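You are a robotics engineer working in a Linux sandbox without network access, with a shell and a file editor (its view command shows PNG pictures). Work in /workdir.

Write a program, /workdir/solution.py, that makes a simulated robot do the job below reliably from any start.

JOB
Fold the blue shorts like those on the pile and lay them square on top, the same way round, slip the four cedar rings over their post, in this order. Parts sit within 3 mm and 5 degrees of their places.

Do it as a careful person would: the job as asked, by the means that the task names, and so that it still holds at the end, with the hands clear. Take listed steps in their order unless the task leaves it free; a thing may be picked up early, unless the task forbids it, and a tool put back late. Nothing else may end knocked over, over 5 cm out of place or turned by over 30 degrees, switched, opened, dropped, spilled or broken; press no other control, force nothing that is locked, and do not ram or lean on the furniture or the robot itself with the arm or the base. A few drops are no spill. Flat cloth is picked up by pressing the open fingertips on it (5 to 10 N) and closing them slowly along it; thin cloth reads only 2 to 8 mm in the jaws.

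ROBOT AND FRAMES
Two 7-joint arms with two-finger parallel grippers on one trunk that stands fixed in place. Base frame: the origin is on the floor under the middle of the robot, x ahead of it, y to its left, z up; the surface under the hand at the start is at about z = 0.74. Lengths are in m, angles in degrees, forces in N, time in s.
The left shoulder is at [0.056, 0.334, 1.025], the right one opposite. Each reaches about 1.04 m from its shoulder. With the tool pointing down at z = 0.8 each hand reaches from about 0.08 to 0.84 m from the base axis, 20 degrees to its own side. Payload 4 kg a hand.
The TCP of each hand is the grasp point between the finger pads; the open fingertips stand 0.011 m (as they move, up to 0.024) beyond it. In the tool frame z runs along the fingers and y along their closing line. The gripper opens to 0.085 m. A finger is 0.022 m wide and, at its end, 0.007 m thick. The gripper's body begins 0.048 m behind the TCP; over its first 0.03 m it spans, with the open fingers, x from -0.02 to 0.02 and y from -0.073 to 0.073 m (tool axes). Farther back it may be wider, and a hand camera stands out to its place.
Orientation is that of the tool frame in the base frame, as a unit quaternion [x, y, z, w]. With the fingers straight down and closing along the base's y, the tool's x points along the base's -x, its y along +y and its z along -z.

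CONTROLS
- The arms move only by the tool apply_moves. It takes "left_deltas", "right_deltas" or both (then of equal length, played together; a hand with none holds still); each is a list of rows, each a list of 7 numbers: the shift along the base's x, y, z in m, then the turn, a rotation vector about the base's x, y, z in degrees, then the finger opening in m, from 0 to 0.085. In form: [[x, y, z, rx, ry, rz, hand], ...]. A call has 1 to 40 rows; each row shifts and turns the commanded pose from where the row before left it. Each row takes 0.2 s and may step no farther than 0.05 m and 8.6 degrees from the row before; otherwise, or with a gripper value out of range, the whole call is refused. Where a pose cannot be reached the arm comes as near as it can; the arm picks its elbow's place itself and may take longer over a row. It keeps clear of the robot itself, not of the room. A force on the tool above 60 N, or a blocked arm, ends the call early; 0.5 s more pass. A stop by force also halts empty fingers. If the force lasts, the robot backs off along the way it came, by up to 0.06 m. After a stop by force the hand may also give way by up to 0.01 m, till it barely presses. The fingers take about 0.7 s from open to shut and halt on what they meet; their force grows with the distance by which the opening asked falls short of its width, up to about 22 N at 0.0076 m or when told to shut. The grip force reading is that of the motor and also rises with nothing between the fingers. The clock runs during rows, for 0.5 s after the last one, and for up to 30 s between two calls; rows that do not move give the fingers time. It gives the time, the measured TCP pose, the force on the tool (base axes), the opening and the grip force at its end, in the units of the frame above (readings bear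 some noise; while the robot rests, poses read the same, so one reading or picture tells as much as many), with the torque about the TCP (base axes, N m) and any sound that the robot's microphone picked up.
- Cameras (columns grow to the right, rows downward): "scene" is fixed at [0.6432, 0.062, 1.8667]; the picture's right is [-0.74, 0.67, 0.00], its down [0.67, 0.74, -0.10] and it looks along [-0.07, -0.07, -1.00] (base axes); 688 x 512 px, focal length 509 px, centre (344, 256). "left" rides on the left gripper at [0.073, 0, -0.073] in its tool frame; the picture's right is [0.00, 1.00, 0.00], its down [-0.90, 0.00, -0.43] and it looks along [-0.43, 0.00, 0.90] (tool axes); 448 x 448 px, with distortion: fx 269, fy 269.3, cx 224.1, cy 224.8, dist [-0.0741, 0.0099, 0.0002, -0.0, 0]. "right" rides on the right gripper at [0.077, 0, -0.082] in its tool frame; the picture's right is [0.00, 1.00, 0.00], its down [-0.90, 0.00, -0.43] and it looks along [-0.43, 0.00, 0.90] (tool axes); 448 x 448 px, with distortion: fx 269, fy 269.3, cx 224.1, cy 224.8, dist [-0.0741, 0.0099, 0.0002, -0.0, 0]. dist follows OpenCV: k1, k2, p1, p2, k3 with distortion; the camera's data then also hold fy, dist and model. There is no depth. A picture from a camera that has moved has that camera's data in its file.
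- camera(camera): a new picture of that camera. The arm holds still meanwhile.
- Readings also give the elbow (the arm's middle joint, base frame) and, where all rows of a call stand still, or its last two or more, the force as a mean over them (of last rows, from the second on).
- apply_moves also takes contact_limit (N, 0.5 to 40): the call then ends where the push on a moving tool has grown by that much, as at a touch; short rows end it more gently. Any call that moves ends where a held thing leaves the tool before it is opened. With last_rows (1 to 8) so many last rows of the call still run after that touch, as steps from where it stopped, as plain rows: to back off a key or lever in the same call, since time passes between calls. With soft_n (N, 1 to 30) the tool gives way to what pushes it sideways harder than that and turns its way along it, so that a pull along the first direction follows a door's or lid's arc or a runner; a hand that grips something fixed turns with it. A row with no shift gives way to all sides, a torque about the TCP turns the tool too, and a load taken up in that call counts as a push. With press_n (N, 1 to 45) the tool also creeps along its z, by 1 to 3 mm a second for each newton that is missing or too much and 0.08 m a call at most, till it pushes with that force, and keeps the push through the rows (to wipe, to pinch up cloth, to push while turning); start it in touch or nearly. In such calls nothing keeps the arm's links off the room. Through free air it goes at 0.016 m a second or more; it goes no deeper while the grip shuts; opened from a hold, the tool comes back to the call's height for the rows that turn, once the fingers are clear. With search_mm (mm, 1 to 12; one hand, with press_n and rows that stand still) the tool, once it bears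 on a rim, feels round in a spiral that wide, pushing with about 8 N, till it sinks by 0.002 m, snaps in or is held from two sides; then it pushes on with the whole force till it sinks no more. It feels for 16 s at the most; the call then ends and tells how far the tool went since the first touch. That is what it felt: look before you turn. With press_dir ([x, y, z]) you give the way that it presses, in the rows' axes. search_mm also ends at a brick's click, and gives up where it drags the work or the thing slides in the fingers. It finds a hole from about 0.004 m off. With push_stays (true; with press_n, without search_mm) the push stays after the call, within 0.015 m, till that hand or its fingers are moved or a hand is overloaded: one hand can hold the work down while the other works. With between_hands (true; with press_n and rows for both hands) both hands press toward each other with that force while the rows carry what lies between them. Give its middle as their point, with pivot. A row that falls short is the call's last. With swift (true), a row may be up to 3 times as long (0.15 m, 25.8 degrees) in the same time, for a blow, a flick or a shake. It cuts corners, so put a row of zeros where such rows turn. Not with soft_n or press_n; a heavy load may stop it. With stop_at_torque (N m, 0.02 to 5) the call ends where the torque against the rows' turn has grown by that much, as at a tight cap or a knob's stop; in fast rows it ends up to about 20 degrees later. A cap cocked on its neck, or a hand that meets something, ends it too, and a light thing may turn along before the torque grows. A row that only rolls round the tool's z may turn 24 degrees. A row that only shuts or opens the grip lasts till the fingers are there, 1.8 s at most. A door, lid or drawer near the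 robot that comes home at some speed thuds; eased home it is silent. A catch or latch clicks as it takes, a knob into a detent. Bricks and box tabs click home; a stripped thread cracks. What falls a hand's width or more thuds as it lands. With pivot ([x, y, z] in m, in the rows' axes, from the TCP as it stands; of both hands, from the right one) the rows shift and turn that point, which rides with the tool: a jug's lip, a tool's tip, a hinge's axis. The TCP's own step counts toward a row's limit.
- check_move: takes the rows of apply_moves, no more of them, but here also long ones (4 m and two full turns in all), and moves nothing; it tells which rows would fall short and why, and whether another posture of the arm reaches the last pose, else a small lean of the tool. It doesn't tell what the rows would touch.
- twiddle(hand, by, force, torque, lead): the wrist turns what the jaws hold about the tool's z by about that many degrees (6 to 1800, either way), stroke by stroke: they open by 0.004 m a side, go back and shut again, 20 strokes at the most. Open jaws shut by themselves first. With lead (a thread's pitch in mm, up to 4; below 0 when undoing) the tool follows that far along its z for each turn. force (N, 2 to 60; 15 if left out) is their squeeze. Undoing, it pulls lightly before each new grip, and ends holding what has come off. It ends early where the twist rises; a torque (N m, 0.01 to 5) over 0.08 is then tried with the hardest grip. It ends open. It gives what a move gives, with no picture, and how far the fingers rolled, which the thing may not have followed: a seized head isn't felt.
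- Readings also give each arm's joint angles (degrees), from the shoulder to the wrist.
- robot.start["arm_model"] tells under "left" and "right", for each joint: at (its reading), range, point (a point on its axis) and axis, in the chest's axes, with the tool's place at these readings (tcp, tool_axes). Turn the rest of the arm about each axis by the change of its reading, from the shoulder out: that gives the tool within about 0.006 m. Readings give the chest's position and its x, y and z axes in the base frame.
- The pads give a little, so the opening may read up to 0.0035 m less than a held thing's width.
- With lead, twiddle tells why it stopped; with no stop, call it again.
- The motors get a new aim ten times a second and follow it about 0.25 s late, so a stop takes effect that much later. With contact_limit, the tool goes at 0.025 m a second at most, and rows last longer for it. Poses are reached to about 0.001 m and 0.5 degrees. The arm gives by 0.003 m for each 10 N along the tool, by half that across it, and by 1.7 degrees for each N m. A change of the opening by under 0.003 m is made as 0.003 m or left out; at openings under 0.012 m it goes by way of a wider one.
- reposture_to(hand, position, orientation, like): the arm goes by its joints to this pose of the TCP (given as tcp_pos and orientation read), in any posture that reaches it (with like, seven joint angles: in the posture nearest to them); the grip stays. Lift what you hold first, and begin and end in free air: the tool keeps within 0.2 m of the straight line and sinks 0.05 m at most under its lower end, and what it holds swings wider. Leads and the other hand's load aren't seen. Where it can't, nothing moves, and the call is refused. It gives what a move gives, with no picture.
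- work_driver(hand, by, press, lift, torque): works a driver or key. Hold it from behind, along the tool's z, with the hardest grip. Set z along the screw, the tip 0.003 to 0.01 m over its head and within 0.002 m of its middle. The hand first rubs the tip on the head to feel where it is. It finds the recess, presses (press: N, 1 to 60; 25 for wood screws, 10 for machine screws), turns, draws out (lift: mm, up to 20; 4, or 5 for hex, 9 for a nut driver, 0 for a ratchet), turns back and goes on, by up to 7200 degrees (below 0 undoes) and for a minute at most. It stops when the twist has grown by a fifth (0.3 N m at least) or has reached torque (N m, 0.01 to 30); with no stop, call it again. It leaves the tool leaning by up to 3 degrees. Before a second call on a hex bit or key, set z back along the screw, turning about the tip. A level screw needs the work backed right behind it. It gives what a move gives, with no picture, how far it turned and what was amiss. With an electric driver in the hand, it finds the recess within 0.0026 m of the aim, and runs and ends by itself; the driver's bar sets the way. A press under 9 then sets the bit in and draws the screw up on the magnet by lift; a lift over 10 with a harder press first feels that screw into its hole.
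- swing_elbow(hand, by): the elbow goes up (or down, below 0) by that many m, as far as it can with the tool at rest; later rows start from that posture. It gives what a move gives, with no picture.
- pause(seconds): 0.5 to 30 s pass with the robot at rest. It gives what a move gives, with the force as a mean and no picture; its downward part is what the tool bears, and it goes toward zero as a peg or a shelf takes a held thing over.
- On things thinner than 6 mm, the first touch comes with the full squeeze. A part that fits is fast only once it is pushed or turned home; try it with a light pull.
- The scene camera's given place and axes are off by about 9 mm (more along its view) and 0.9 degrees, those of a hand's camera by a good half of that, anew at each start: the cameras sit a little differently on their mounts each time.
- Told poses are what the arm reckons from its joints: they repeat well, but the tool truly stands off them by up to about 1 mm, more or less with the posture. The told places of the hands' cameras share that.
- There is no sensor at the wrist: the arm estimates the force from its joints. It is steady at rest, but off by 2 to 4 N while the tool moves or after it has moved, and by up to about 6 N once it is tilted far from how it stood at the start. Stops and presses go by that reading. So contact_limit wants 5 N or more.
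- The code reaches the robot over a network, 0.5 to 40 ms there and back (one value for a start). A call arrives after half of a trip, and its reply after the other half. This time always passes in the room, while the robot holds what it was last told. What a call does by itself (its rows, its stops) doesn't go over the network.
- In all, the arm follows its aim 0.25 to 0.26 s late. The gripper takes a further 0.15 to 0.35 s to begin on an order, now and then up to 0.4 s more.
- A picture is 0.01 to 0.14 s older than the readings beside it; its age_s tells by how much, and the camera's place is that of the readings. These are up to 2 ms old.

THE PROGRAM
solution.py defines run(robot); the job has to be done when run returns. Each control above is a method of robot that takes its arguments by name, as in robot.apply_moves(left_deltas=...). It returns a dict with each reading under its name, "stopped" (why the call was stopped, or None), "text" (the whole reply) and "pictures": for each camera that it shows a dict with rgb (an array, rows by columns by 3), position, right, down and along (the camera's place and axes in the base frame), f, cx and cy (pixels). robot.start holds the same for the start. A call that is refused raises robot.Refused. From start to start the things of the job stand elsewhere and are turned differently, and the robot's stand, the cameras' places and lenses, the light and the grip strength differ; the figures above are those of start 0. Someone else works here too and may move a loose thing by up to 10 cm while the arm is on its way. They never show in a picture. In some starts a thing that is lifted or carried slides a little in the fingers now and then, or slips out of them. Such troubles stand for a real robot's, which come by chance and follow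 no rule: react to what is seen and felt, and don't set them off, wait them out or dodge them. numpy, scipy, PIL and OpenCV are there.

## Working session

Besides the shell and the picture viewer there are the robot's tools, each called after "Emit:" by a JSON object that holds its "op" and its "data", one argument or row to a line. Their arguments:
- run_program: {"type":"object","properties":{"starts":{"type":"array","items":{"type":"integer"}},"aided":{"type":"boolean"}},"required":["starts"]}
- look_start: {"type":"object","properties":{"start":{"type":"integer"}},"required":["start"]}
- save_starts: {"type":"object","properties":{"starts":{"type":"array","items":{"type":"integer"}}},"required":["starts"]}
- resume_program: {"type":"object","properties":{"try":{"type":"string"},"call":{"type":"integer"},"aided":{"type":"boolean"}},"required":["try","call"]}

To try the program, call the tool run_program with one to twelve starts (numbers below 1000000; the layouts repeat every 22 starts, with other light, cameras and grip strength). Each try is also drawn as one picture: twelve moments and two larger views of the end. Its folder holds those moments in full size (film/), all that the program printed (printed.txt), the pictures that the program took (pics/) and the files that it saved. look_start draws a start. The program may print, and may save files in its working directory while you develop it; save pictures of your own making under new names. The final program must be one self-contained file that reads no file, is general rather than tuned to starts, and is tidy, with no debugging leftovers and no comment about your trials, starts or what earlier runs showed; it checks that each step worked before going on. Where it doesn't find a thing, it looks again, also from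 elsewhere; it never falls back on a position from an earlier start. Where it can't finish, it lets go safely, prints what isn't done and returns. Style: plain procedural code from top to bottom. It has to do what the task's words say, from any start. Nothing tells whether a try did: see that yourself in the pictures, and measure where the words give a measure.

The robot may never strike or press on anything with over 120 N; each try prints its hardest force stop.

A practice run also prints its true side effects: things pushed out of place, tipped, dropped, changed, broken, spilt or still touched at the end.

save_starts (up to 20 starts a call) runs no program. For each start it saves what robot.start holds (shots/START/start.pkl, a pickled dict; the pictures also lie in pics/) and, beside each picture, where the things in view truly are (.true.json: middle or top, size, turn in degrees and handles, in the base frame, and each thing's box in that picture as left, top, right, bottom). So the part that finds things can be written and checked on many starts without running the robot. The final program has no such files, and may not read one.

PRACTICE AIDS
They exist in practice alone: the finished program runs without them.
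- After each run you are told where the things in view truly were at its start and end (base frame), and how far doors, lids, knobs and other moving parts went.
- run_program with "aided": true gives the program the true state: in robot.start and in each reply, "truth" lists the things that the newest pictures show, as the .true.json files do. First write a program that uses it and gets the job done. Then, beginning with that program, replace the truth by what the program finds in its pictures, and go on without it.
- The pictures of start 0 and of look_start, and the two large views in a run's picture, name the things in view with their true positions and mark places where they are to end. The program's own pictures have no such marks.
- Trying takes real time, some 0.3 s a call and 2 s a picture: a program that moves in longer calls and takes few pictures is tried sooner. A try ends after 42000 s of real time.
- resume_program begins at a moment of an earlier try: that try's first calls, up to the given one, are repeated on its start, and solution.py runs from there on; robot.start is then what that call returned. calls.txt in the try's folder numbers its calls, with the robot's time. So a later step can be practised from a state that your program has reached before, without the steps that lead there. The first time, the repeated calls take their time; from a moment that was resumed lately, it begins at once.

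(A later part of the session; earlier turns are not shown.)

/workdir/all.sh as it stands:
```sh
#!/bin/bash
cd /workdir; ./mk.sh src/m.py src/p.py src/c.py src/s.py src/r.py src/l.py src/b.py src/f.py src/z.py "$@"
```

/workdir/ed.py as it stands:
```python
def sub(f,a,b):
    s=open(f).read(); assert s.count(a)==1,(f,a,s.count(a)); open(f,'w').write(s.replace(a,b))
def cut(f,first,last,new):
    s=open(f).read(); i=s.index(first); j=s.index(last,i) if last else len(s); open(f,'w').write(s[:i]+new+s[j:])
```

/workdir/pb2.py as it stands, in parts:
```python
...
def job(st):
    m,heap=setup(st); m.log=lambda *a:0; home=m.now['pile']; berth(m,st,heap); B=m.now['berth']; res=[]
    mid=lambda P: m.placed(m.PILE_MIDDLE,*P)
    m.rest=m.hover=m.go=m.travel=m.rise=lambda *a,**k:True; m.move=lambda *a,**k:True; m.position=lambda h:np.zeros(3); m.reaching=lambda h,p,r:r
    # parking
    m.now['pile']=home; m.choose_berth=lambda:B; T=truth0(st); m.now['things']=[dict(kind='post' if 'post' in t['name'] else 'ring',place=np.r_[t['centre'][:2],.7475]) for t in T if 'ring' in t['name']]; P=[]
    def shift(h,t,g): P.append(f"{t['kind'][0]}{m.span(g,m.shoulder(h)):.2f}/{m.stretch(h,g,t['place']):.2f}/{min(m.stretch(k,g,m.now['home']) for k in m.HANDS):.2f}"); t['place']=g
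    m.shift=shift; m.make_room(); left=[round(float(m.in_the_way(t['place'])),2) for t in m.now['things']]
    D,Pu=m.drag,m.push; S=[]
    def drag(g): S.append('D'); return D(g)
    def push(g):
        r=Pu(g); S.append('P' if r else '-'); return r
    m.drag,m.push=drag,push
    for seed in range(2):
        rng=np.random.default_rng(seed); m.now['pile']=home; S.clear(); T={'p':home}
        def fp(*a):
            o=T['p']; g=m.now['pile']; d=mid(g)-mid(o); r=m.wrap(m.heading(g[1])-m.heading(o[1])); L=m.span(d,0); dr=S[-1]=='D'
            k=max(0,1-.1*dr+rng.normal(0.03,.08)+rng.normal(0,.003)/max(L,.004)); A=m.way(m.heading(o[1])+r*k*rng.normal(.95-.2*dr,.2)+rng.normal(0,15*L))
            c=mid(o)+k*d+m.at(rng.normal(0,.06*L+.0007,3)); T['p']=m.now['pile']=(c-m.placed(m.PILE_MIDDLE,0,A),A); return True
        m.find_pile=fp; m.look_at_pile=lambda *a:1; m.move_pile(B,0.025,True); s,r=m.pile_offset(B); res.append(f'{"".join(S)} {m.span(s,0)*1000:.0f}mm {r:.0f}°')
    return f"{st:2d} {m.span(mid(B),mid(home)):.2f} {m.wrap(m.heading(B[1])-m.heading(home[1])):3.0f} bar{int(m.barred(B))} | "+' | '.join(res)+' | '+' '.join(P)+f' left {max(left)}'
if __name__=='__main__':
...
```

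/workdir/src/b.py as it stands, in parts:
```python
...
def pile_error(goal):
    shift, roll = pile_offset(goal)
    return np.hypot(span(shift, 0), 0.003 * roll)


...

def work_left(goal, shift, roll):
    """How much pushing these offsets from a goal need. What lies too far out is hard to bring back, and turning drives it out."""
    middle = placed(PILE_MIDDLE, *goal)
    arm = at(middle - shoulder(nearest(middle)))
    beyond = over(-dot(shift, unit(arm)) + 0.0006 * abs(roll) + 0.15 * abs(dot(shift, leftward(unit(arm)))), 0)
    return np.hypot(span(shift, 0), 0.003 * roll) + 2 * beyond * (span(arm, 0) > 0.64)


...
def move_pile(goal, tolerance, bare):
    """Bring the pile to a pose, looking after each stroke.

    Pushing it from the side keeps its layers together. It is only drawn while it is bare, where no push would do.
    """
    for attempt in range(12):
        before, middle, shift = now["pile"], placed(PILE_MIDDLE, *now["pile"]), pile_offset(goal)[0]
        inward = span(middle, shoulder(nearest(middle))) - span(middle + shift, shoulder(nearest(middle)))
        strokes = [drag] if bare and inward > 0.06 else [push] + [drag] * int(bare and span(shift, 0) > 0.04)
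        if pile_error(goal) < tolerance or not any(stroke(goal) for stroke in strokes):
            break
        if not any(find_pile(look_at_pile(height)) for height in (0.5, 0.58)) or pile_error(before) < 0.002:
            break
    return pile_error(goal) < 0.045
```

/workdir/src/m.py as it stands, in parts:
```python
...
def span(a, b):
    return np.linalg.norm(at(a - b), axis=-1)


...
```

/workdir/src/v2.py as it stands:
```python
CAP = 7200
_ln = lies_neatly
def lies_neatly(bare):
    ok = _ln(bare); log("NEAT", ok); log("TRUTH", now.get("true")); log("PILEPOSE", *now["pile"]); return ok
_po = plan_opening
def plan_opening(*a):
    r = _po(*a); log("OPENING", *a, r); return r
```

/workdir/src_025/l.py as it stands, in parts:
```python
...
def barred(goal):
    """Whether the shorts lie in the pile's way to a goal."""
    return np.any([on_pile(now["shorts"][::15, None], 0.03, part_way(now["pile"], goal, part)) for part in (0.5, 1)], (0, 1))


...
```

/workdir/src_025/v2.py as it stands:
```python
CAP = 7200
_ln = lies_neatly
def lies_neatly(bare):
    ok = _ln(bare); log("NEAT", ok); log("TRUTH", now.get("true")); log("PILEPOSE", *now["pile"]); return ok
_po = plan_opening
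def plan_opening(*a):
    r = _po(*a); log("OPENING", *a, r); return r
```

```bash
cd /workdir; export OMP_NUM_THREADS=1; python - <<'E'
from ed import *
sub('pb2.py',"for t in T if 'ring' in t['name']]; P=[]","for t in {t['name']:t for t in T}.values() if 'ring' in t['name']]; P=[]")
sub('pb2.py',"bar{int(m.barred(B))}","bar{int(np.any(m.barred(B)))}")
sub('src/b.py','''def work_left(goal, shift, roll):
    """How much pushing these offsets from a goal need. What lies too far out is hard to bring back, and turning drives it out."""''','''def work_left(goal, shift, roll):
    """How much pushing these offsets from a goal need. What lies too far out is hard to bring back, and turning drives it out."""''')
E
time python pb2.py $(seq 0 21)
```

```text
 0 0.16  22 bar0 | D 8mm 4° | DP 4mm -0° | p0.60/0.00/0.00 r0.67/0.01/0.05 left 0.0
 1 0.18  45 bar0 | DDP 13mm 6° | DD 5mm 5° | p0.71/0.03/0.03 r0.69/0.02/0.03 left 0.0
 2 0.26 -52 bar0 | PPP 3mm -7° | PP 7mm 4° | p0.48/0.00/0.00 r0.59/0.04/0.00 left 0.0
 3 0.25  60 bar1 | DPP 10mm 5° | DP 13mm 3° | p0.79/0.05/0.05 r0.57/0.00/0.05 left 0.0
 4 0.12   0 bar0 | PPP 6mm 2° | PPP 4mm -0° | p0.66/0.01/0.01 r0.47/0.00/0.02 left 0.0
 5 0.00  22 bar0 | PP- 16mm 17° | PP- 14mm 19° | p0.59/0.00/0.00 r0.45/0.00/0.03 left 0.0
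 6 0.00  22 bar0 | PP 7mm 7° | PP 18mm 3° | p0.69/0.02/0.02 r0.49/0.00/0.05 left 0.0
 7 0.18 -45 bar0 | PPP 6mm -3° | PP 13mm -2° | r0.50/0.00/0.00 left 0.0
 8 0.00  22 bar0 | PP 8mm 2° | PP 3mm -1° | p0.58/0.00/0.00 left 0.06
 9 0.18  30 bar0 | D 5mm 5° | DP 6mm 1° | p0.66/0.02/0.02 r0.57/0.02/0.02 left 0.0
10 0.40  52 bar1 | DDPP 16mm 6° | DDP 5mm 4° | p0.75/0.03/0.03 left 0.0
11 0.22  15 bar0 | D 10mm 2° | DP 1mm -0° | p0.69/0.02/0.02 r0.80/0.11/0.04 left 0.0
12 0.14  15 bar0 | D 9mm 2° | D 13mm 6° | p0.66/0.01/0.01 r0.70/0.02/0.09 left 0.0
13 0.26 -68 bar0 | PPPPP 3mm -3° | PP 10mm -0° | r0.56/0.04/0.00 left 0.0
14 0.07 -45 bar0 | DPP 11mm -7° | DPP 13mm -1° | p0.52/0.00/0.00 r0.42/0.00/0.00 left 0.0
15 0.16  15 bar0 | D 6mm 2° | D 14mm 6° | p0.66/0.01/0.01 r0.65/0.01/0.04 left 0.0
16 0.00   8 bar0 |  0mm 8° |  0mm 8° | p0.56/0.02/0.02 left 0.0
17 0.13   8 bar0 | D 3mm 1° | D 11mm 4° | p0.59/0.00/0.00 r0.65/0.01/0.06 left 0.0
18 0.12  22 bar0 | D 4mm 4° | D 10mm 7° | p0.59/0.00/0.00 r0.62/0.00/0.02 left 0.0
19 0.11  22 bar0 | D 3mm 4° | D 9mm 7° | p0.59/0.00/0.00 r0.60/0.00/0.04 left 0.0
20 0.20  52 bar1 | DPP 11mm 7° | DPP 1mm 0° | p0.69/0.05/0.05 left 0.0
21 0.00  15 bar0 | PP 6mm 2° | PP 1mm -0° | p0.58/0.00/0.00 left 0.0
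real	1m8.333s
user	2m8.759s
sys	0m3.893s
```

```bash
cd /workdir; cat src/f.py
```

```text
# ---------------------------------------------------------------- handling the cloth

HEAP, WAIST_BITE, CROSS_BITES, CROSS_FOLD, END_PITCH, LAYER = 0.075, 0.05, {"left": 0.035, "right": 0.05}, 0.25, 45, 0.0022


def fingertip(hand):
    return position(hand) + orientation(hand).apply([0, 0, 0.02])


def holding(hand, tip, rotation):
    """The pose that has the shut fingertips at tip, tipped as far as the reach needs and clear of table and pile."""
    rotation = reaching(hand, tip - rotation.apply([0, 0, 0.02]), rotation)
    rotation = reaching(hand, tip - rotation.apply([0, 0, 0.02]), rotation)
    p = tip - rotation.apply([0, 0, 0.02])
    ground = TABLE + 0.003 + PILE_HEIGHT * (on_pile(p, 0.04) > 0)
    return at(p, max(p[2], ground + hangs_below(rotation, 0.035))), rotation


def grip_way(hand, point, inward, opening, bite=0.0, layers=0, facing=None, lean=0):
    """Waypoints that press the open fingertips on the cloth, and waypoints that close them.

    Without a bite both fingers close on the point. With one, the point is on the cloth's edge: the inner finger rests on
    the layers that far inside while the outer one sweeps along the table and gathers them.
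    """
    def tipping(width):
        return turn(leftward(inward), -min(np.degrees(layers * LAYER / (width + 0.008)), 13))

    def pose(width, rotation):
        tipped = tipping(width) * rotation
        sweep = inward * (bite - width - 0.004) + tipping(width).apply(inward) * (width / 2 + 0.004) - 0.0035 * UP
        return at(point, TABLE + 0.001) + (sweep if bite else 0) - tip_offset(tipped, width), tipped

    wrists = [point + inward * (bite and bite - width / 2) - WRIST * tipping(width).apply(-UP) for width in (opening, 0.014)]
    rotation = level(hand, at(max(wrists, key=lambda p: span(p, shoulder(hand))), TABLE + 0.07), inward, lean)
    if facing is not None and rotation.apply([1, 0, 0]) @ facing < 0 and lean_of(rotation) < 28:
        rotation = rotation * turn(UP, 180)
    p, tipped = pose(opening, rotation)
    down = [(p + height * UP, tipped, opening, rows) for height, rows in ((0.05, 1), (0.008, 2), (0, 1))]
    widths = np.linspace(opening, 0.014, 5)[1:] if bite else [0.045] * int(opening > 0.055)
    return down, [(*pose(width, rotation), width) for width in widths] + [(*pose(0.014 if bite else 0.035, rotation), 0.0)]


def pinch_way(hand, point, closing, opening, lean=0):
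    """A pinch that closes along the given direction if the arm can manage that, else as near to it as it can."""
    easiest = wrap(2 * (outward(hand, point) + 90 - heading(closing))) / 2
    for part in np.linspace(0.7 * (lean > 0), 1, 10):
        inward = way(heading(closing) + part * easiest)
        if lean_of(level(hand, at(point, TABLE + 0.05), inward)) < 56 and strain(hand, point, inward) < 0.015:
            break
    return grip_way(hand, point, inward, opening, lean=lean)


def manageable(ways):
    """Whether the arms reach these grips and keep clear of each other."""
    poses = {hand: ways[hand][0][0][:2] for hand in ways}
    return all(slack(hand, *poses[hand]) > -0.006 for hand in ways) and (len(ways) == 1 or crowding(
        {hand: poses[hand][0] for hand in HANDS}, {hand: poses[hand][1].apply(UP) for hand in HANDS}) < 0.015)


def pinches(points, closings, opening):
    """Ways for the left and the right hand to pinch two points, leaning apart if the arms need the room. Or None."""
    if off_table(np.array(points), 0.008).any():
        return None
    for leans in ((0, 0), (32, 0), (0, 32), (32, 32), (52, 0), (0, 52), (52, 52)):
        ways = {hand: pinch_way(hand, point, closing, opening, lean) for hand, point, closing, lean in zip(HANDS, points, closings, leans)}
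        if manageable(ways):
            return ways
    return None


def hover(hand, p, rotation):
    above = at(p, TABLE + HOVER - 0.03)
    return travel(hand, above, reaching(hand, above, rotation))


def holds(hand):
    return now["opening"][hand] == 0 and 0.0012 < gap(hand) < 0.032


def let_go(aways):
    """Open, and draw each hand off the cloth along its direction."""
    ways = {}
    for hand, away in aways.items():
        p, rotation = position(hand), orientation(hand)
        off, clear = p + 0.04 * away + 0.018 * UP, at(p + 0.05 * away, max(p[2] + 0.018, TABLE + HOVER))
        off, clear = (q - over(np.linalg.norm(q - shoulder(hand)), 1.015) * way(outward(hand, q)) for q in (off, clear))
        ways[hand] = [(None, None, min(gap(hand) + 0.028, OPEN)), (off, reaching(hand, off, rotation)),
                      (clear, reaching(hand, clear, rotation), OPEN)]
    if not move(ways):
        for hand in aways:
            rise(hand)


def unroll():
    """Let go of the cross fold: the outer fingers sweep the gathered cloth out again, then both hands draw back."""
    ways = {}
    for hand in HANDS:
        rotation, opening = orientation(hand), CROSS_BITES[hand] + 0.015
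        swept = position(hand) + (opening - gap(hand)) / 2 * unit(at(position(hand) - position(other(hand)))) + 0.004 * UP
        back = swept - 0.05 * rotation.apply(UP) + 0.02 * UP
        ways[hand] = [(swept, rotation, opening, 2), (back,), (at(back, TABLE + HOVER), None, OPEN)]
    if not move(ways):
        for hand in HANDS:
            rise(hand)


def grip(ways):
    """Take the cloth with each hand along its waypoints. If any hand misses, all let go."""
    for hand in sorted(HANDS, key=lambda hand: hand == now["looked"], reverse=True):
        hover(hand, *ways[hand][0][0][:2]) if hand in ways else rest(hand)
    move({hand: ways[hand][0] for hand in ways})
    if all(np.linalg.norm(position(hand) - ways[hand][0][-1][0]) < 0.02 for hand in ways):
        move({hand: ways[hand][1] for hand in ways})
    if all(holds(hand) for hand in ways):
        return True
    let_go({hand: np.zeros(3) for hand in ways})
    return False


def carry(ways):
    """Play waypoints with cloth in hand. After a stop, go on with the rest, so that the cloth still comes down gently."""
    while not move(ways) and any(holds(hand) for hand in ways):
        reached = np.argmin(sum(np.linalg.norm(np.array([p[0] for p in ways[hand]]) - position(hand), axis=1) for hand in ways))
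        ways = {hand: points[reached + 1:] for hand, points in ways.items()}
        if not all(ways.values()):
            break
    return all(holds(hand) for hand in ways)


def within_reach(tips):
    """Places for the fingertips, shifted together until the arms can hold cloth there."""
    front, ahead = now["table"]
    for hand in list(tips) * 6:
        arm = tips[hand] - shoulder(hand)
        pull = (over(0.36, span(arm, 0)) - over(np.linalg.norm(arm), 1.03)) * unit(at(arm)) - over((tips[hand] - front) @ ahead, 0.63) * ahead
        tips = {h: tip + pull for h, tip in tips.items()}
    return tips


def tauten(height, most):
    """Lift the cloth, draw the hands apart until it pulls, and tell how far apart they should stay."""
    middle, line = (fingertip("left") + fingertip("right")) / 2, at(fingertip("left") - fingertip("right"))

    def apart(width):
        tips = within_reach({hand: at(middle + SIDE[hand] * width / 2 * unit(line), TABLE + height) for hand in HANDS})
        return {hand: [holding(hand, tips[hand], orientation(hand))] for hand in HANDS}

    width = span(line, 0) - 0.006
    if carry(apart(width)) and most > width:
        move(apart(most), step=np.clip((most - width) / 25, 0.003, 0.005), contact_limit=7)
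    return np.linalg.norm(fingertip("left") - fingertip("right")) - 0.003


def lay(lead, plan, width, lengths, onto_pile=False):
    """Lift the cloth with both hands till it hangs free, then lower it on a slope so that it comes to lie flat behind them."""
    _, place, forward = plan
    ground, pitch = TABLE + onto_pile * (PILE_HEIGHT + 0.006), onto_pile * END_PITCH
    middle, line = (fingertip("left") + fingertip("right")) / 2, fingertip("left") - fingertip("right")
    first, last = (wrap(heading(v) - 90) + 90 for v in (line, SIDE[lead] * leftward(forward)))

    def tips(centre, angle, hang):
        heights = {hand: ground + 0.01 + hang * (lengths[hand] + 0.02) for hand in HANDS}
        half = np.sqrt(width ** 2 - (heights["left"] - heights["right"]) ** 2) / 2
        return within_reach({hand: at(centre + SIDE[hand] * half * way(angle), heights[hand]) for hand in HANDS})

    run = (place - sum(tips(place - (max(lengths.values()) + 0.08) * forward, last, 1).values()) / 2) @ forward
    stages = [(middle + part * (place - run * forward - middle), first + part * (last - first), hang, 0, rows)
              for part, hang, rows in ((0.1, 0.85, 1), (0.3, 1, 1), (0.55, 1, 1), (0.85, 1, 1), (1, 1, 3))]
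    stages += [(place - part * run * forward, last, hang, 1 - part, 3) for part, hang in ((0.8, 0.83), (0.55, 0.56), (0.28, 0.28), (0, 0))]

    def waypoints(hand, lean):
        yaw = outward(hand, position(hand)) + wrap(yaw_of(orientation(hand)) - outward(hand, position(hand)))
        for centre, angle, hang, laid, rows in stages:
            tip = tips(centre, angle, hang)[hand]
            out = outward(hand, tip)
            rotation = turn(way(angle - 90), -13 * SIDE[hand] * (width < 0.25)) * upright(out + np.clip(yaw + angle - first - out, -140, 140))
            yield *holding(hand, tip, turn(leftward(forward), pitch * laid) * turn(way(out - 90), lean) * rotation), None, rows

    def tightness(ways):
        places = {hand: np.array([point[0] for point in ways[hand]]) for hand in HANDS}
        return over(crowding(places, {hand: np.array([point[1].apply(UP) for point in ways[hand]]) for hand in HANDS}), 0.01).sum()

    held = carry(min(({hand: list(waypoints(hand, lean)) for hand, lean in zip(HANDS, leans)}
                      for leans in ((0, 0), (35, 0), (0, 35), (60, 0), (0, 60))), key=tightness))
    now["released"] = [fingertip(hand) for hand in HANDS]
    held = held and span(np.mean(now["released"], 0), place) < 0.04
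    if onto_pile:
        unroll()
    else:
        let_go({hand: unit(0.6 * forward + SIDE[hand] * way(last)) for hand in HANDS})
    now["shorts"] = np.array([place - 0.5 * max(lengths.values()) * forward])
    return held


def fetch(a, b):
    """Pull the shorts by one of two points to where the hands can take both."""
    spots = on_table(np.arange(0.04, 0.5, 0.02)[:, None], np.arange(-0.4, 0.5, 0.02)).reshape(-1, 3)
    blocked = on_pile(spots, 0.08) + sum(over(0.15, span(spots, thing["place"])) for thing in now["things"])
    options = []
    for point, second in ((a, b), (b, a)):
        follows = spots + unit(at(second - spots)) * np.minimum(span(second, spots), span(a, b))[:, None]
        cost = np.minimum(taking_cost(spots, follows), taking_cost(follows, spots)) + 10 * blocked
        cost += 0.1 * abs(span(spots, point) - 0.15) + over(span(a, b), span(second, spots))
        cost += 3 * over(dot(unit(at(spots - point)), unit(at(now["shorts"].mean(0) - point))), -0.1)
        for hand in HANDS:
            total = cost + 10 * (strain(hand, point) + strain(hand, spots)) + 30 * off_table(point, 0.015)
            options.append((total.min(), hand, point, spots[total.argmin()]))
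    _, hand, point, goal = min(options, key=lambda option: option[0])
    if grip({hand: pinch_way(hand, point, unit(at(goal - point)), 0.045)}):
        rotation = upright(yaw_of(orientation(hand)))
        carry({hand: [holding(hand, at(p, TABLE + z), rotation) for p, z in ((point, 0.04), (goal, 0.04), (goal, 0.012))]})
        let_go({hand: unit(at(goal - point))})


def corner_pairs(view, corners, waist, inset):
    """Pairs of points to hang the shorts from, the best first: worth, left point, right point, the hand at the waist.

    Good ones are sewn corners at both ends of a long, smooth edge, best of all a side seam; in a heap, those farthest
    apart. Bad ones have a twist between them, or are the last pair again.
    """
    found, pairs, cells = [], [], view["points"][view["mask"] > 0][::10]
    lobes = [view["points"][lobe][::5] for lobe in blobs(view["distance"] < -0.043, 12)]
    for point, inward, sewn in corners:
        if waist and span(waist["band"], point).min() < 0.085:
            sewn = 1 if not waist["seam"] or span(point, waist["seam"][0]) > 0.16 else -0.5
        lobe = min(((span(lobe, point).min(), k) for k, lobe in enumerate(lobes + [point + 0.16 * inward[None]])))[1]
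        found.append((point + inset * inward, 0.05 * sewn + now["dice"].normal(0, 0.01 * min(now["tries"], 4)), lobe))
    for k, (a, first, lobe) in enumerate(found):
        for b, second, second_lobe in found[:k]:
            if span(a, b) > 0.19:
                left, holder = (dot(cells - a, leftward(b - a)) > 0).mean(), None
                inner = 0.01 * np.sign(left - 0.5) * leftward(unit(b - a))
                worth = (0.42 - abs(span(a, b) - 0.42)) * (5 if view["area"] < HEAP else 1)
                worth += first + second - 2 * view["area"] * min(left, 1 - left)
                worth -= min(0.2 * roughness(view, a + inner, b + inner), 0.1) + 0.3 * (lobe != second_lobe)
                worth -= 0.2 * all(min(span(a, p), span(b, p)) < 0.07 for p in now["released"])
                for end, side in waist["sides"] if waist else []:
                    for hand, p, q in (("left", a, b), ("right", b, a)):
                        if span(p, end) < 0.05:
                            worth += max(0.6 * (unit(q - p) @ side - 0.8), -0.06)
                            holder = hand if unit(q - p) @ side > 0.8 else holder
                pairs += [(worth, a, b, holder), (worth, b, a, holder and other(holder))]
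    return sorted(pairs, key=lambda pair: -pair[0])


def lead_for(view, left, right):
    """The hand that leads when cloth held at these points is laid the same way up. Turned over, its held edge would curl."""
    aside = dot(view["edge"] - right, leftward(left - right))
    return "left" if aside.max() + aside.min() > 0 else "right"


def open_out(view, pairs):
    """Hang the shorts from one of these pairs of points and lay them down again.

    Pinched well inside the outline, only the uppermost layer comes along, so that a fold falls open.
    """
    def cost(pair):
        worth, left, right, holder = pair
        return 0.1 * (taking_cost(left, right) + now["openings"][lead_for(view, left, right), holder][0]) - worth

    for worth, *points, holder in sorted(pairs[:10], key=cost):
        ways = pinches(points, [way(outward(hand, p) + 90) for hand, p in zip(HANDS, points)], 0.05)
        if ways:
            if grip(ways):
                lead, width = lead_for(view, *points), tauten(0.28, 0.475)
                width = width if width < 0.466 else 0.4
                lay(lead, plan_opening(lead, width, holder), width, dict.fromkeys(HANDS, 0.44))
            return
    fetch(*pairs[0][1:3])


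def spread(ends):
    """Hang the shorts from both ends of the waistband and lay them flat. False if the hands did not get both ends."""
    options = []
    for lead in HANDS:
        points, closings = zip(*ends[::SIDE[lead]])
        ways = pinches(points, closings, 0.04)
        if ways:
            plan = plan_spreading(lead, heading(points[0] - points[1]))
            options.append((taking_cost(*points) + plan[0], lead, plan, ways))
    if not options:
        fetch(ends[0][0], ends[1][0])
        return False
    _, lead, plan, ways = min(options, key=lambda option: option[0])
    return grip(ways) and lay(lead, plan, tauten(0.25, WAIST - 0.03), dict.fromkeys(HANDS, 0.44))


def halving_grips(view, seam, down):
    """The hand for the hems, both hands' ways to their grips, and where the fingers meet the two hems. Or None."""
    legs = find_legs(view, seam - BAND * down, down)
    if not legs:
        return None
    middle = leave(view, seam, -down)
    bite = np.clip(span(middle, seam) + WAIST_BITE - BAND, WAIST_BITE, OPEN - 0.02)
    down = unit(at((legs[0] + legs[1]) / 2 - middle))
    tips = [corner - 0.025 * down + side * 0.02 * leftward(down) for corner, side in zip(legs, (1, -1))]
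    across = unit(at(tips[1] - tips[0]))
    across = across if span(*tips) > 0.04 and abs(across @ down) < 0.45 else -leftward(down)
    hems = (tips[0] + tips[1]) / 2
    for lead in sorted(HANDS, key=lambda hand: halving_cost(hand, middle, hems) + now["halving"][hand][0]):
        for lean in (0, 40, 54):
            ways = {lead: grip_way(lead, hems, across, OPEN),
                    other(lead): grip_way(other(lead), middle, down, bite + 0.02, bite, 2, lean=lean)}
            if manageable(ways):
                return lead, ways, tips
    return None


def slide(hand, start, end):
    """Press the shut fingertips on the cloth and push it along the table."""
    (press, _), (slid, _) = (pinch_way(hand, p, way(outward(hand, p) + 90), 0.0) for p in (start, end))
    rest(other(hand))
    hover(hand, *press[0][:2])
    go(hand, opening=0.0)
    move({hand: press + [(*slid[-1][:3], 3), slid[0]]})


def halve(lead, ways, tips):
    """Fold the flat shorts lengthwise: hang them from their middle line and lay them down sideways.

    Returns the way from hems to waist of the folded shorts, or None.
    """
    if span(*tips) > 0.066:
        for tip, second in (tips, tips[::-1]):
            slide(lead, tip, (tip + second) / 2 + 0.027 * unit(tip - second))
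    if grip(ways) and lay(lead, now["halving"][lead], tauten(0.15, LENGTH - 0.02), {lead: 0.25, other(lead): 0.19}):
        return -leftward(now["halving"][lead][2])
    return None


def fold_grip(hand, view, origin, ahead):
    """A hand's ways to its end of the cross fold, closing as nearly along the fold as the arm's reach allows."""
    inward, bite = -SIDE[hand] * leftward(ahead), CROSS_BITES[hand]
    point = leave(view, placed((0, 0.13), origin, ahead), -inward)
    easier = np.sign(wrap(2 * (outward(hand, point) + 90 - heading(inward))))
    for skew in range(0, 31, 6):
        down, closing = grip_way(hand, point, way(heading(inward) + easier * skew), bite + 0.02, bite, 3.5, ahead)
        if all(slack(hand, *pose[:2]) > -0.004 for pose in down + closing):
            break
    return down, closing


def stack(view, origin, ahead, thinnest):
    """Take the halved shorts at both ends of their cross fold, let waist and legs hang, and lay them on the pile.

    Returns None if the grip missed or is too thin to hold both side seams, else whether the fold was brought to its place.
    """
    if not grip({hand: fold_grip(hand, view, origin, ahead) for hand in HANDS}):
        return None
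    if gap("right") < thinnest:
        return unroll()
    middle = (fingertip("left") + fingertip("right")) / 2
    sides = np.percentile((view["edge"] - middle) @ -leftward(ahead), (1, 99))
    place = placed((FOLDED_LENGTH + 0.011 - CROSS_FOLD, FOLDED_WIDTH / 2 - 0.012 - sides.mean()), *now["pile"])
    width = span(fingertip("left"), fingertip("right"))
    return lay("right", (0, place, -now["pile"][1]), width, dict.fromkeys(HANDS, CROSS_FOLD), onto_pile=True)


def touch_down(hand, point, closing, opening):
    """Lower the fingertips until they press on cloth of unknown thickness."""
    down, _ = pinch_way(hand, point, closing, opening)
    p, rotation = down[-1][:2]
    rest(other(hand))
    hover(hand, p, rotation)
    go(hand, p + 0.095 * UP, rotation, opening)
    go(hand, p + PILE_HEIGHT * (on_pile(point, 0) > 0) * UP, contact_limit=6)


def smooth(point):
    """Flatten the shorts on the pile: set the fingertips on them and open them across."""
    hand = nearest(point)
    touch_down(hand, point, leftward(now["pile"][1]), 0.013)
    rotation = orientation(hand)
    tip = position(hand) + tip_offset(rotation, 0.013) + 0.003 * UP
    move({hand: [(tip - tip_offset(rotation, opening), rotation, opening) for opening in np.linspace(0.013, 0.08, 5)]})
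    rise(hand)


def take_up(point):
    """Pinch the uppermost layer at a point, lift the shorts by it and draw them out over the free part of the table."""
    hand = nearest(point)
    touch_down(hand, point, way(outward(hand, point) + 90), 0.05)
    go(hand, position(hand) - 0.001 * UP, opening=0.0)
    if not holds(hand):
        return let_go({hand: np.zeros(3)})
    _, place, forward = now["spreading"][min(HANDS, key=lambda lead: now["spreading"][lead][0])]
    tips = [at(point, TABLE + 0.55)] + [at(place - back * forward, TABLE + z) for back, z in ((0.42, 0.55), (0.24, 0.25), (0, 0.01))]
    carry({hand: [holding(hand, within_reach({hand: tip})[hand], upright(outward(hand, tip))) for tip in tips]})
    let_go({hand: forward})
    now["shorts"] = np.array([place - 0.25 * forward])


def find_shorts(height, thickness):
    """Look at the shorts where they should be, or else search the table."""
    view = look(now["shorts"].mean(0), height, thickness)
    if view is None:
        places = [p for p in find_blue(scan()) if on_pile(p, 0) == 0]
        view = look(places[0]) if places else None
    if view:
        now["shorts"] = view["edge"]
    return view


def flatten_and_halve():
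    """Work the shorts flat and fold them lengthwise. Returns the way from their hems to their waist, or None."""
    spreads = tangled = 0
    while now["steps"] < STEPS:
        small = len(now["shorts"]) > 1 and np.ptp(now["shorts"], axis=0).max() < 0.36
        view = find_shorts(0.33 if small else 0.48, 0.012 if small else 0.005)
        now["steps"] += 1
        if view is None or view["area"] < 0.035:
            take_up((view["middle"] if view else placed(PILE_MIDDLE, *now["pile"])) + at(now["dice"].normal(0, 0.01, 3)))
            continue
        corners = find_corners(view)
        waist = find_waist(view, corners) if view["area"] > HEAP else None
        grips = waist and waist["seam"] and view["area"] > 0.148 and halving_grips(view, *waist["seam"])
        if grips:
            ahead = halve(*grips)
            if ahead is not None:
                return ahead
        elif waist and waist["whole"] and spreads < (6 if view["area"] > 0.18 else 3):
            spreads += 3 if spread(waist["ends"]) else 1
        elif waist and waist["tucked"] and view["area"] > 0.16 and now["tries"] % 2 and not spreads:
            spreads += 2 if spread(waist["tucked"]) else 1
        else:
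            spreads, tangled = 0, (tangled + 1) * (view["area"] < 0.125)
            pairs = corner_pairs(view, corners, waist, 0.05 if tangled % 5 == 3 else 0.024)
            if pairs and tangled % 5 < 4:
                open_out(view, pairs)
            else:
                take_up(pairs[0][1] if pairs else view["middle"])
            now["tries"] += 1
    return None


def lies_neatly(bare):
    """Whether the shorts on the pile are smooth, show their waistband along its far side, and stick out nowhere."""
    view = look(placed(PILE_MIDDLE, *now["pile"]), 0.5, PILE_HEIGHT + 0.01, pile=True)
    band = find_band(view) if view else None
    if band is None:
        return False
    outline, band = ((points - now["pile"][0]) @ np.c_[now["pile"][1], -leftward(now["pile"][1])] for points in (view["edge"], band))
    now.update(outline=outline, height=PILE_HEIGHT + 0.01)
    beyond = np.minimum(np.c_[-outline, outline - (FOLDED_LENGTH, FOLDED_WIDTH)].max(1), sample(bare, "distance", view["edge"]))
    slopes = np.hypot(*np.gradient(cv2.GaussianBlur(view["shade"], (0, 0), 1.5)))
    creases = slopes[depth_in(view["points"], *now["pile"], (0.03, 0.2), (-0.19, -0.05)) > 0].mean()
    return max(beyond.max() / 0.017, creases / 0.02, abs(band[:, 0].mean() + BAND - FOLDED_LENGTH) / 0.027) < 1 + now["steps"] / 50


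def fold_and_stack(ahead):
    """Put the halved shorts on the pile and judge them there. What is not neat is opened out again while there is time."""
    now["steps"] += 1
    for thinnest in (0.0035, 0.003, 0):
        view = find_shorts(0.44, 0.008)
        if view is None:
            return False
        origin, ahead, *apart = fit_shape(view, HALVED, [heading(ahead)])
        waist = span(*(leave(view, placed((0.21, 0.1), origin, ahead), side * leftward(ahead)) for side in (1, -1)))
        if max(np.percentile(np.hstack(apart), 90) - 0.027, waist - 0.228) > 0.005 * over(now["steps"], STEPS - 5):
            return False
        bare = look_at_pile()
        find_pile(bare)
        laid = stack(view, origin, ahead, thinnest) if bare else None
        if laid is not None:
            for spot in ((0.04, 0.2), (0.04, 0.07)) if laid else ():
                smooth(placed(spot, *now["pile"]))
            neat = lies_neatly(bare) and laid
            if neat or now["steps"] >= STEPS - 7:
                now.update(shorts=np.zeros((0, 3)), steps=STEPS)
            else:
                now.update(outline=PILE, height=PILE_HEIGHT - 0.004)
                take_up(placed((FOLDED_LENGTH - 0.035, 0.15), *now["pile"]))
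            return neat
    return False


def fold_shorts():
    """Work the shorts from a heap to the pile. Each step is judged by the next look, and a bad one is undone."""
    now.update(steps=0, tries=0, released=[UP], dice=np.random.default_rng(0))
    plan_unfolding()
    for attempt in range(4):
        view = find_shorts(0.33, 0.012) if barred(now["berth"]) else None
        pairs = view and barred(now["berth"]) and corner_pairs(view, find_corners(view), None, 0.024)
        if pairs:
            open_out(view, pairs)
            now["tries"] += 1
    move_pile(now["berth"], 0.025, True)
    now["berth"] = now["pile"]
    plan_unfolding()
    while now["steps"] < STEPS:
        ahead = flatten_and_halve()
        if ahead is not None and fold_and_stack(ahead):
            return True
    return False
```

```bash
cd /workdir; export OMP_NUM_THREADS=1; python - <<'E'
from ed import *
sub('pb2.py',"{t['name']:t for t in T}","{tuple(t['centre']):t for t in T}")
sub('src/b.py',"int(bare and span(shift, 0) > 0.04)","int(bare and pile_error(goal) > 0.04)")
E
./all.sh src/d.py src/v2.py; time python pb2.py $(seq 0 21)
```

```text
 0 0.16  22 bar0 | D 8mm 4° | DP 4mm -0° | p0.60/0.00/0.00 r0.69/0.02/0.02 r0.78/0.04/0.04 r0.75/0.03/0.05 r0.67/0.01/0.05 left 0.0
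 1 0.18  45 bar0 | DDP 13mm 6° | DD 5mm 5° | p0.71/0.03/0.03 r0.82/0.04/0.04 r0.70/0.02/0.02 r0.69/0.02/0.03 r0.80/0.05/0.08 left 0.09
 2 0.26 -52 bar0 | PPP 3mm -7° | PP 7mm 4° | p0.53/0.00/0.00 r0.62/0.00/0.00 r0.58/0.00/0.00 r0.65/0.01/0.01 r0.70/0.04/0.02 left 0.0
 3 0.25  60 bar1 | DPP 10mm 5° | DP 13mm 3° | p0.79/0.05/0.05 r0.79/0.04/0.05 r0.91/0.06/0.06 r0.60/0.00/0.05 r0.53/0.00/0.13 left 0.0
 4 0.12   0 bar0 | PPP 7mm 2° | PPP 4mm -0° | p0.77/0.03/0.03 r0.79/0.04/0.04 r0.48/0.00/0.00 r0.46/0.00/0.02 left 0.0
 5 0.00  22 bar0 | PP-DP- 18mm 7° | PP-D 1mm 4° | p0.59/0.00/0.00 r0.71/0.03/0.02 r0.72/0.02/0.02 r0.45/0.00/0.03 left 0.0
 6 0.00  22 bar0 | PP 7mm 7° | PP 18mm 3° | p0.69/0.02/0.02 r0.57/0.00/0.02 r0.63/0.01/0.02 r0.49/0.00/0.05 r0.46/0.00/0.06 left 0.0
 7 0.18 -45 bar0 | PPP 6mm -3° | PP 13mm -2° | r0.53/0.00/0.00 r0.54/0.00/0.00 r0.61/0.00/0.00 r0.57/0.00/0.00 left 0.0
 8 0.00  22 bar0 | PP 6mm 5° | PP 8mm -0° | p0.58/0.00/0.00 r0.71/0.02/0.02 r0.89/0.06/0.06 r0.61/0.00/0.06 left 0.06
 9 0.18  30 bar0 | D 5mm 5° | DP 6mm 1° | p0.66/0.02/0.02 r0.57/0.00/0.02 r0.79/0.04/0.04 r0.72/0.02/0.29 r0.68/0.02/0.40 left 0.0
10 0.40  52 bar1 | DDPP 16mm 6° | DDP 5mm 4° | p0.75/0.03/0.03 r0.44/0.00/0.02 r0.74/0.03/0.03 r0.56/0.05/0.02 left 0.0
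11 0.22  15 bar0 | D 10mm 2° | DP 1mm -0° | p0.69/0.02/0.02 r0.59/0.00/0.02 r0.80/0.04/0.04 r0.90/0.06/0.06 r0.72/0.02/0.34 left 0.0
12 0.14  15 bar0 | D 9mm 2° | D 13mm 6° | p0.66/0.01/0.01 r0.57/0.00/0.01 r0.80/0.04/0.09 r0.78/0.04/0.04 r0.70/0.02/0.09 left 0.0
13 0.26 -68 bar0 | PPPPP 3mm -3° | PP 10mm -0° | r0.49/0.00/0.00 r0.49/0.00/0.00 r0.57/0.00/0.00 r0.59/0.04/0.00 left 0.0
14 0.07 -45 bar0 | DPP 11mm -7° | DPP 13mm -1° | p0.50/0.00/0.00 r0.46/0.03/0.00 r0.60/0.00/0.00 r0.64/0.02/0.01 r0.54/0.00/0.00 left 0.0
15 0.16  15 bar0 | D 6mm 2° | D 14mm 6° | p0.66/0.01/0.01 r0.56/0.00/0.01 r0.79/0.04/0.04 r0.65/0.01/0.04 r0.72/0.02/0.04 left 0.01
16 0.00   8 bar0 |  0mm 8° |  0mm 8° | p0.65/0.02/0.02 r0.58/0.01/0.00 r0.53/0.04/0.02 left 0.06
17 0.13   8 bar0 | D 3mm 1° | D 11mm 4° | p0.59/0.00/0.00 r0.71/0.02/0.02 r0.80/0.04/0.04 r0.65/0.01/0.06 r0.79/0.04/0.06 left 0.02
18 0.12  22 bar0 | D 4mm 4° | D 10mm 7° | p0.59/0.00/0.00 r0.71/0.02/0.02 r0.73/0.03/0.03 r0.63/0.01/0.02 r0.54/0.00/0.02 left 0.0
19 0.11  22 bar0 | D 3mm 4° | D 9mm 7° | p0.59/0.00/0.00 r0.71/0.02/0.02 r0.77/0.03/0.10 r0.60/0.00/0.04 r0.66/0.01/0.04 left 0.09
20 0.20  52 bar1 | DPP 11mm 7° | DPP 1mm 0° | p0.69/0.05/0.05 r0.60/0.01/0.05 r0.68/0.02/0.05 r0.59/0.09/0.07 left 0.0
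21 0.00  15 bar0 | PP 6mm 2° | PP 1mm -0° | p0.58/0.00/0.00 r0.65/0.01/0.01 r0.69/0.02/0.02 left 0.0
real	1m9.747s
user	2m10.028s
sys	0m3.773s
```

```bash
cd /workdir; export OMP_NUM_THREADS=1; cat dry.py | head -40; time python dry.py 0 13 2>&1 | tail -30
```

```text
# whole program incl. survey, in the local model
import sys; sys.path.insert(0,'/workdir')
from lab import *
from fake import truth0
def job(st):
    d=f'/tmp/x_start{st}'; os.system(f'rm -rf {d}'); os.makedirs(d); os.chdir(d)
    m=module(); w=Sim(st,m,**KINDS[2]); x=pickle.load(open('/workdir/cache/heap3_3.pkl','rb')); put(w,x,m.at(np.array([t for t in truth0(st) if t['name']=='blue shorts'][0]['centre'])),w.A); m.STEPS=6
    fs=m.find_shorts; n=[0]
    def find(*a):
        n[0]+=1; o,q=w.pile; l=np.cross(UP,q); w.c.box(1,o+q*.13-l*.093+.74*UP,q,(.13,.093,.031),.004); w.c.box(2,o+q*.095-l*.145+.74*UP,q,(.095,.145,.03),.004)
        if n[0]==3: c,p,f=min(m.now['spreading'].values(),key=lambda c:c[0]); w.c.flat(p,-f); w.c.settle()
        return fs(*a)
    m.find_shorts=find; sl=m.slide
    def slide(*a): w.wipe=True; sl(*a); w.wipe=False; w.att[a[0]].clear()
    m.slide=slide; m.run(w); print(st,w.warn)
pmap(job,[int(a) for a in sys.argv[1:]])
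Not done: the shorts do not lie folded on the pile.
Not done: the pile is not back in its place.
13 {'reach:': 0.008}
Not done: the shorts do not lie folded on the pile.
0 {'j7:surveysurvey': 180.0}
real	1m32.925s
user	2m35.653s
sys	0m2.182s
```

```bash
cd /workdir; ls -ld --time-style=full-iso runs/0{01,10,18,20,21,22,23,24,25}_* | awk '{print $6,$7,$9}' | sort -k3 | awk '{split($3,a,"_"); if(a[1]!=p) print; p=a[1]}'; ls -l --time-style=full-iso runs/025_start93 | head -20; ls -l --time-style=full-iso start0 | head; cat src/d.py; cat mk.sh
```

```text
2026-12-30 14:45:09.029198858 runs/010_start11
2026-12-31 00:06:45.914620137 runs/018_start0
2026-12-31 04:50:12.237994349 runs/020_start0
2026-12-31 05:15:13.038057650 runs/021_start14
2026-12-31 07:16:39.954365000 runs/022_start0
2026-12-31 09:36:18.810718407 runs/023_start0
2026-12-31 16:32:15.371184049 runs/024_start10
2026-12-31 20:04:16.499720605 runs/025_start100
total 38812
-rw-r--r-- 1 agent agent    6165 1970-01-01 00:00:00.000000000 +0000 calls.txt
drwxr-xr-x 2 agent agent    4096 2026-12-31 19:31:58.371638858 +0000 film
-rw-r--r-- 1 agent agent 1425125 1970-01-01 00:00:00.000000000 +0000 film.png
-rw-r--r-- 1 agent agent   21964 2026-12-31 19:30:52.410371390 +0000 log.txt
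drwxr-xr-x 2 agent agent    4096 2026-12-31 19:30:51.748811887 +0000 pics
-rw-r--r-- 1 agent agent       0 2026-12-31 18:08:24.591427385 +0000 printed.txt
-rw-r--r-- 1 agent agent  603957 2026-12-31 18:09:16.200330681 +0000 s001.pkl
-rw-r--r-- 1 agent agent  603957 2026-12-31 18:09:23.740608484 +0000 s002.pkl
-rw-r--r-- 1 agent agent  603958 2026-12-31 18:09:41.293906329 +0000 s003.pkl
-rw-r--r-- 1 agent agent  603958 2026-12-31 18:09:50.996210098 +0000 s004.pkl
-rw-r--r-- 1 agent agent  604212 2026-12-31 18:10:10.327431844 +0000 s005.pkl
-rw-r--r-- 1 agent agent  604212 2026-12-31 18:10:15.761524792 +0000 s006.pkl
-rw-r--r-- 1 agent agent  604212 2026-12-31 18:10:32.016963449 +0000 s007.pkl
-rw-r--r-- 1 agent agent  604212 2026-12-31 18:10:43.801307338 +0000 s008.pkl
-rw-r--r-- 1 agent agent  604212 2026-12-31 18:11:01.950214759 +0000 s009.pkl
-rw-r--r-- 1 agent agent  604212 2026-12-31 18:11:12.158688180 +0000 s010.pkl
-rw-r--r-- 1 agent agent  603957 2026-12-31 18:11:35.144458661 +0000 s011.pkl
-rw-r--r-- 1 agent agent  603957 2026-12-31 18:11:42.348708484 +0000 s012.pkl
-rw-r--r-- 1 agent agent  603957 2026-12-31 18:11:58.821973547 +0000 s013.pkl
total 4
drwxr-xr-x 2 agent agent 4096 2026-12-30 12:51:38.197937920 +0000 pics


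# ---------------------------------------------------------------- dev
import time, os, pickle, traceback
T0 = time.time()
def fmt(x):
    if isinstance(x, (np.ndarray, float, np.floating)): return np.round(np.asarray(x, float), 3).tolist()
    if isinstance(x, (tuple, list)): return [fmt(y) for y in x]
    if isinstance(x, dict): return '<view>' if 'mask' in x else '<pic>' if 'rgb' in x else '<ways>' if 'left' in x and isinstance(x['left'], tuple) else {k: fmt(v) for k, v in x.items()}
    if isinstance(x, Rotation): return 'R'
    return x
def log(*a):
    with open("log.txt", "a") as f: print(*[fmt(x) for x in a], file=f)
def note(tag, *hands):
    r = now["reading"]
    extra = [l for l in r['text'].split('\n') if l and not l.startswith(('stops so far', 'left_', 'right_', 'chest', 'time_s')) and 'allow a turn' not in l]
    log(f"   {tag} t={r['time_s']} real={time.time()-T0:.0f}", *[f"{h[0]}:{np.round(r[h+'_tcp_pos'],3).tolist()} lean{lean_of(orientation(h)):.0f} F{r[h+'_force']} g{r[h+'_finger_gap']}" for h in hands], extra or '')
_move, _travel = move, travel
def move(ways, **k):
    ok = _move(ways, **k); note('move' if ok else 'MOVE!', *ways); return ok
def travel(hand, p, rotation):
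    ok = _travel(hand, p, rotation)
    if not ok: note('TRAVEL!', hand); log('   wanted', p)
    return ok
def photo(hand, tag=""):
    r = now["robot"].camera(camera=hand); now["n"] = now.get("n", 0) + 1
    if not tag: now["looked"] = hand
    p = dict(r["pictures"][hand], camera=hand, gap=gap(hand) if hand in HANDS else 0)
    for t in r.get("truth") or []:
        if t["name"] == "blue shorts": now["true"] = t
    pickle.dump(dict(pic=p, truth=r.get("truth"), mount=now["mount"][hand], t=now["reading"]["time_s"]), open(f"s{now['n']:03d}{tag}.pkl", "wb"))
    if tag: log("   PHOTO", now["n"], tag, hand)
    return p
_look = look
def look(*a, **k):
    v = _look(*a, **k); now["v"] = now.get("v", 0) + 1
    log("VIEW", now["v"], "pic", now["n"], v and v["area"], {k: now.get("true", {}).get(k) for k in ("own_corners", "neck", "top_z", "lies_open")})
    if v: np.savez_compressed(f"v{now['v']:02d}.npz", origin=v["points"][0, 0], rgb=np.clip(v["rgb"], 0, 255).astype(np.uint8), mask=v["mask"])
    return v
def traced(name, args=True, result=True):
    f = globals()[name]
    def g(*a, **k):
        if args: log(">", name, f"real={time.time()-T0:.0f}", *(a if args is True else args(*a)))
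        r = f(*a, **k)
        if result: log("<", name, r if result is True else result(r))
        return r
    globals()[name] = g
for n in ("calibrate", "shift", "thread", "lay", "halve", "stack", "move_pile", "drag", "push", "fetch", "take_up", "slide", "tauten", "make_room", "return_post", "thread_rings"): traced(n)
traced("fit_shape", False, lambda r: [r[0], r[1], r[2].max(), np.median(r[2])])
for n in ("find_legs", "find_table", "list_things", "grip", "spot", "fold_shorts"): traced(n, False)
traced("spread"); traced("open_out", lambda v, a: a[:1], False); traced("smooth"); traced("find_waist", False, lambda w: w and {k: w[k] for k in ("ends", "whole", "seam")})
_survey = survey
def survey():
    ok = _survey(); log("SURVEY", ok, now["mount"], now.get("pile")); pickle.dump({k: now.get(k) for k in ("table", "pile", "mount", "things")}, open("world.pkl", "wb")); return ok
START = int(("x_start0" + os.getcwd()).split("start")[-1].split("_")[0].split("/")[0])
CAP = 1e9
_find_shorts = find_shorts
def find_shorts(*a):
    v = _find_shorts(*a)
    if time.time() - T0 > CAP + 1200 * (a[0] == 0.44): raise TimeoutError
    return v
_fold_shorts = fold_shorts
def fold_shorts():
    try: return _fold_shorts()
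    except TimeoutError: log("TIME"); return False
    except Exception: log(traceback.format_exc()); print("EXC"); return False
_run = run
def run(robot):
    try: _run(robot)
    except Exception: log(traceback.format_exc()); print("EXC")
_find_pile = find_pile
def find_pile(view):
    guess = now["pile"]; v = _find_pile(view); o, a = now["pile"]
    log("PILE", placed(PILE_MIDDLE, o, a), heading(a), "guess", placed(PILE_MIDDLE, *guess), heading(guess[1])); return v
_choose = choose_berth
def choose_berth():
    b = _choose(); log("BERTH", placed(PILE_MIDDLE, *b), heading(b[1]), "from", placed(PILE_MIDDLE, *now["pile"]), heading(now["pile"][1])); return b
#!/bin/bash
cat "$@" > /workdir/solution.pyls: cannot access 'runs/001_*': No such file or directory
```

```bash
cd /workdir; ./all.sh; python -m pyflakes solution.py 2>&1 | head; wc solution.py; cp solution.py final_026.py; cp -r src src_026; ./all.sh src/d.py src/v2.py; python -c "import solution"
```

```text
python3.13: No module named pyflakes
 1850 12020 91767 solution.py
```

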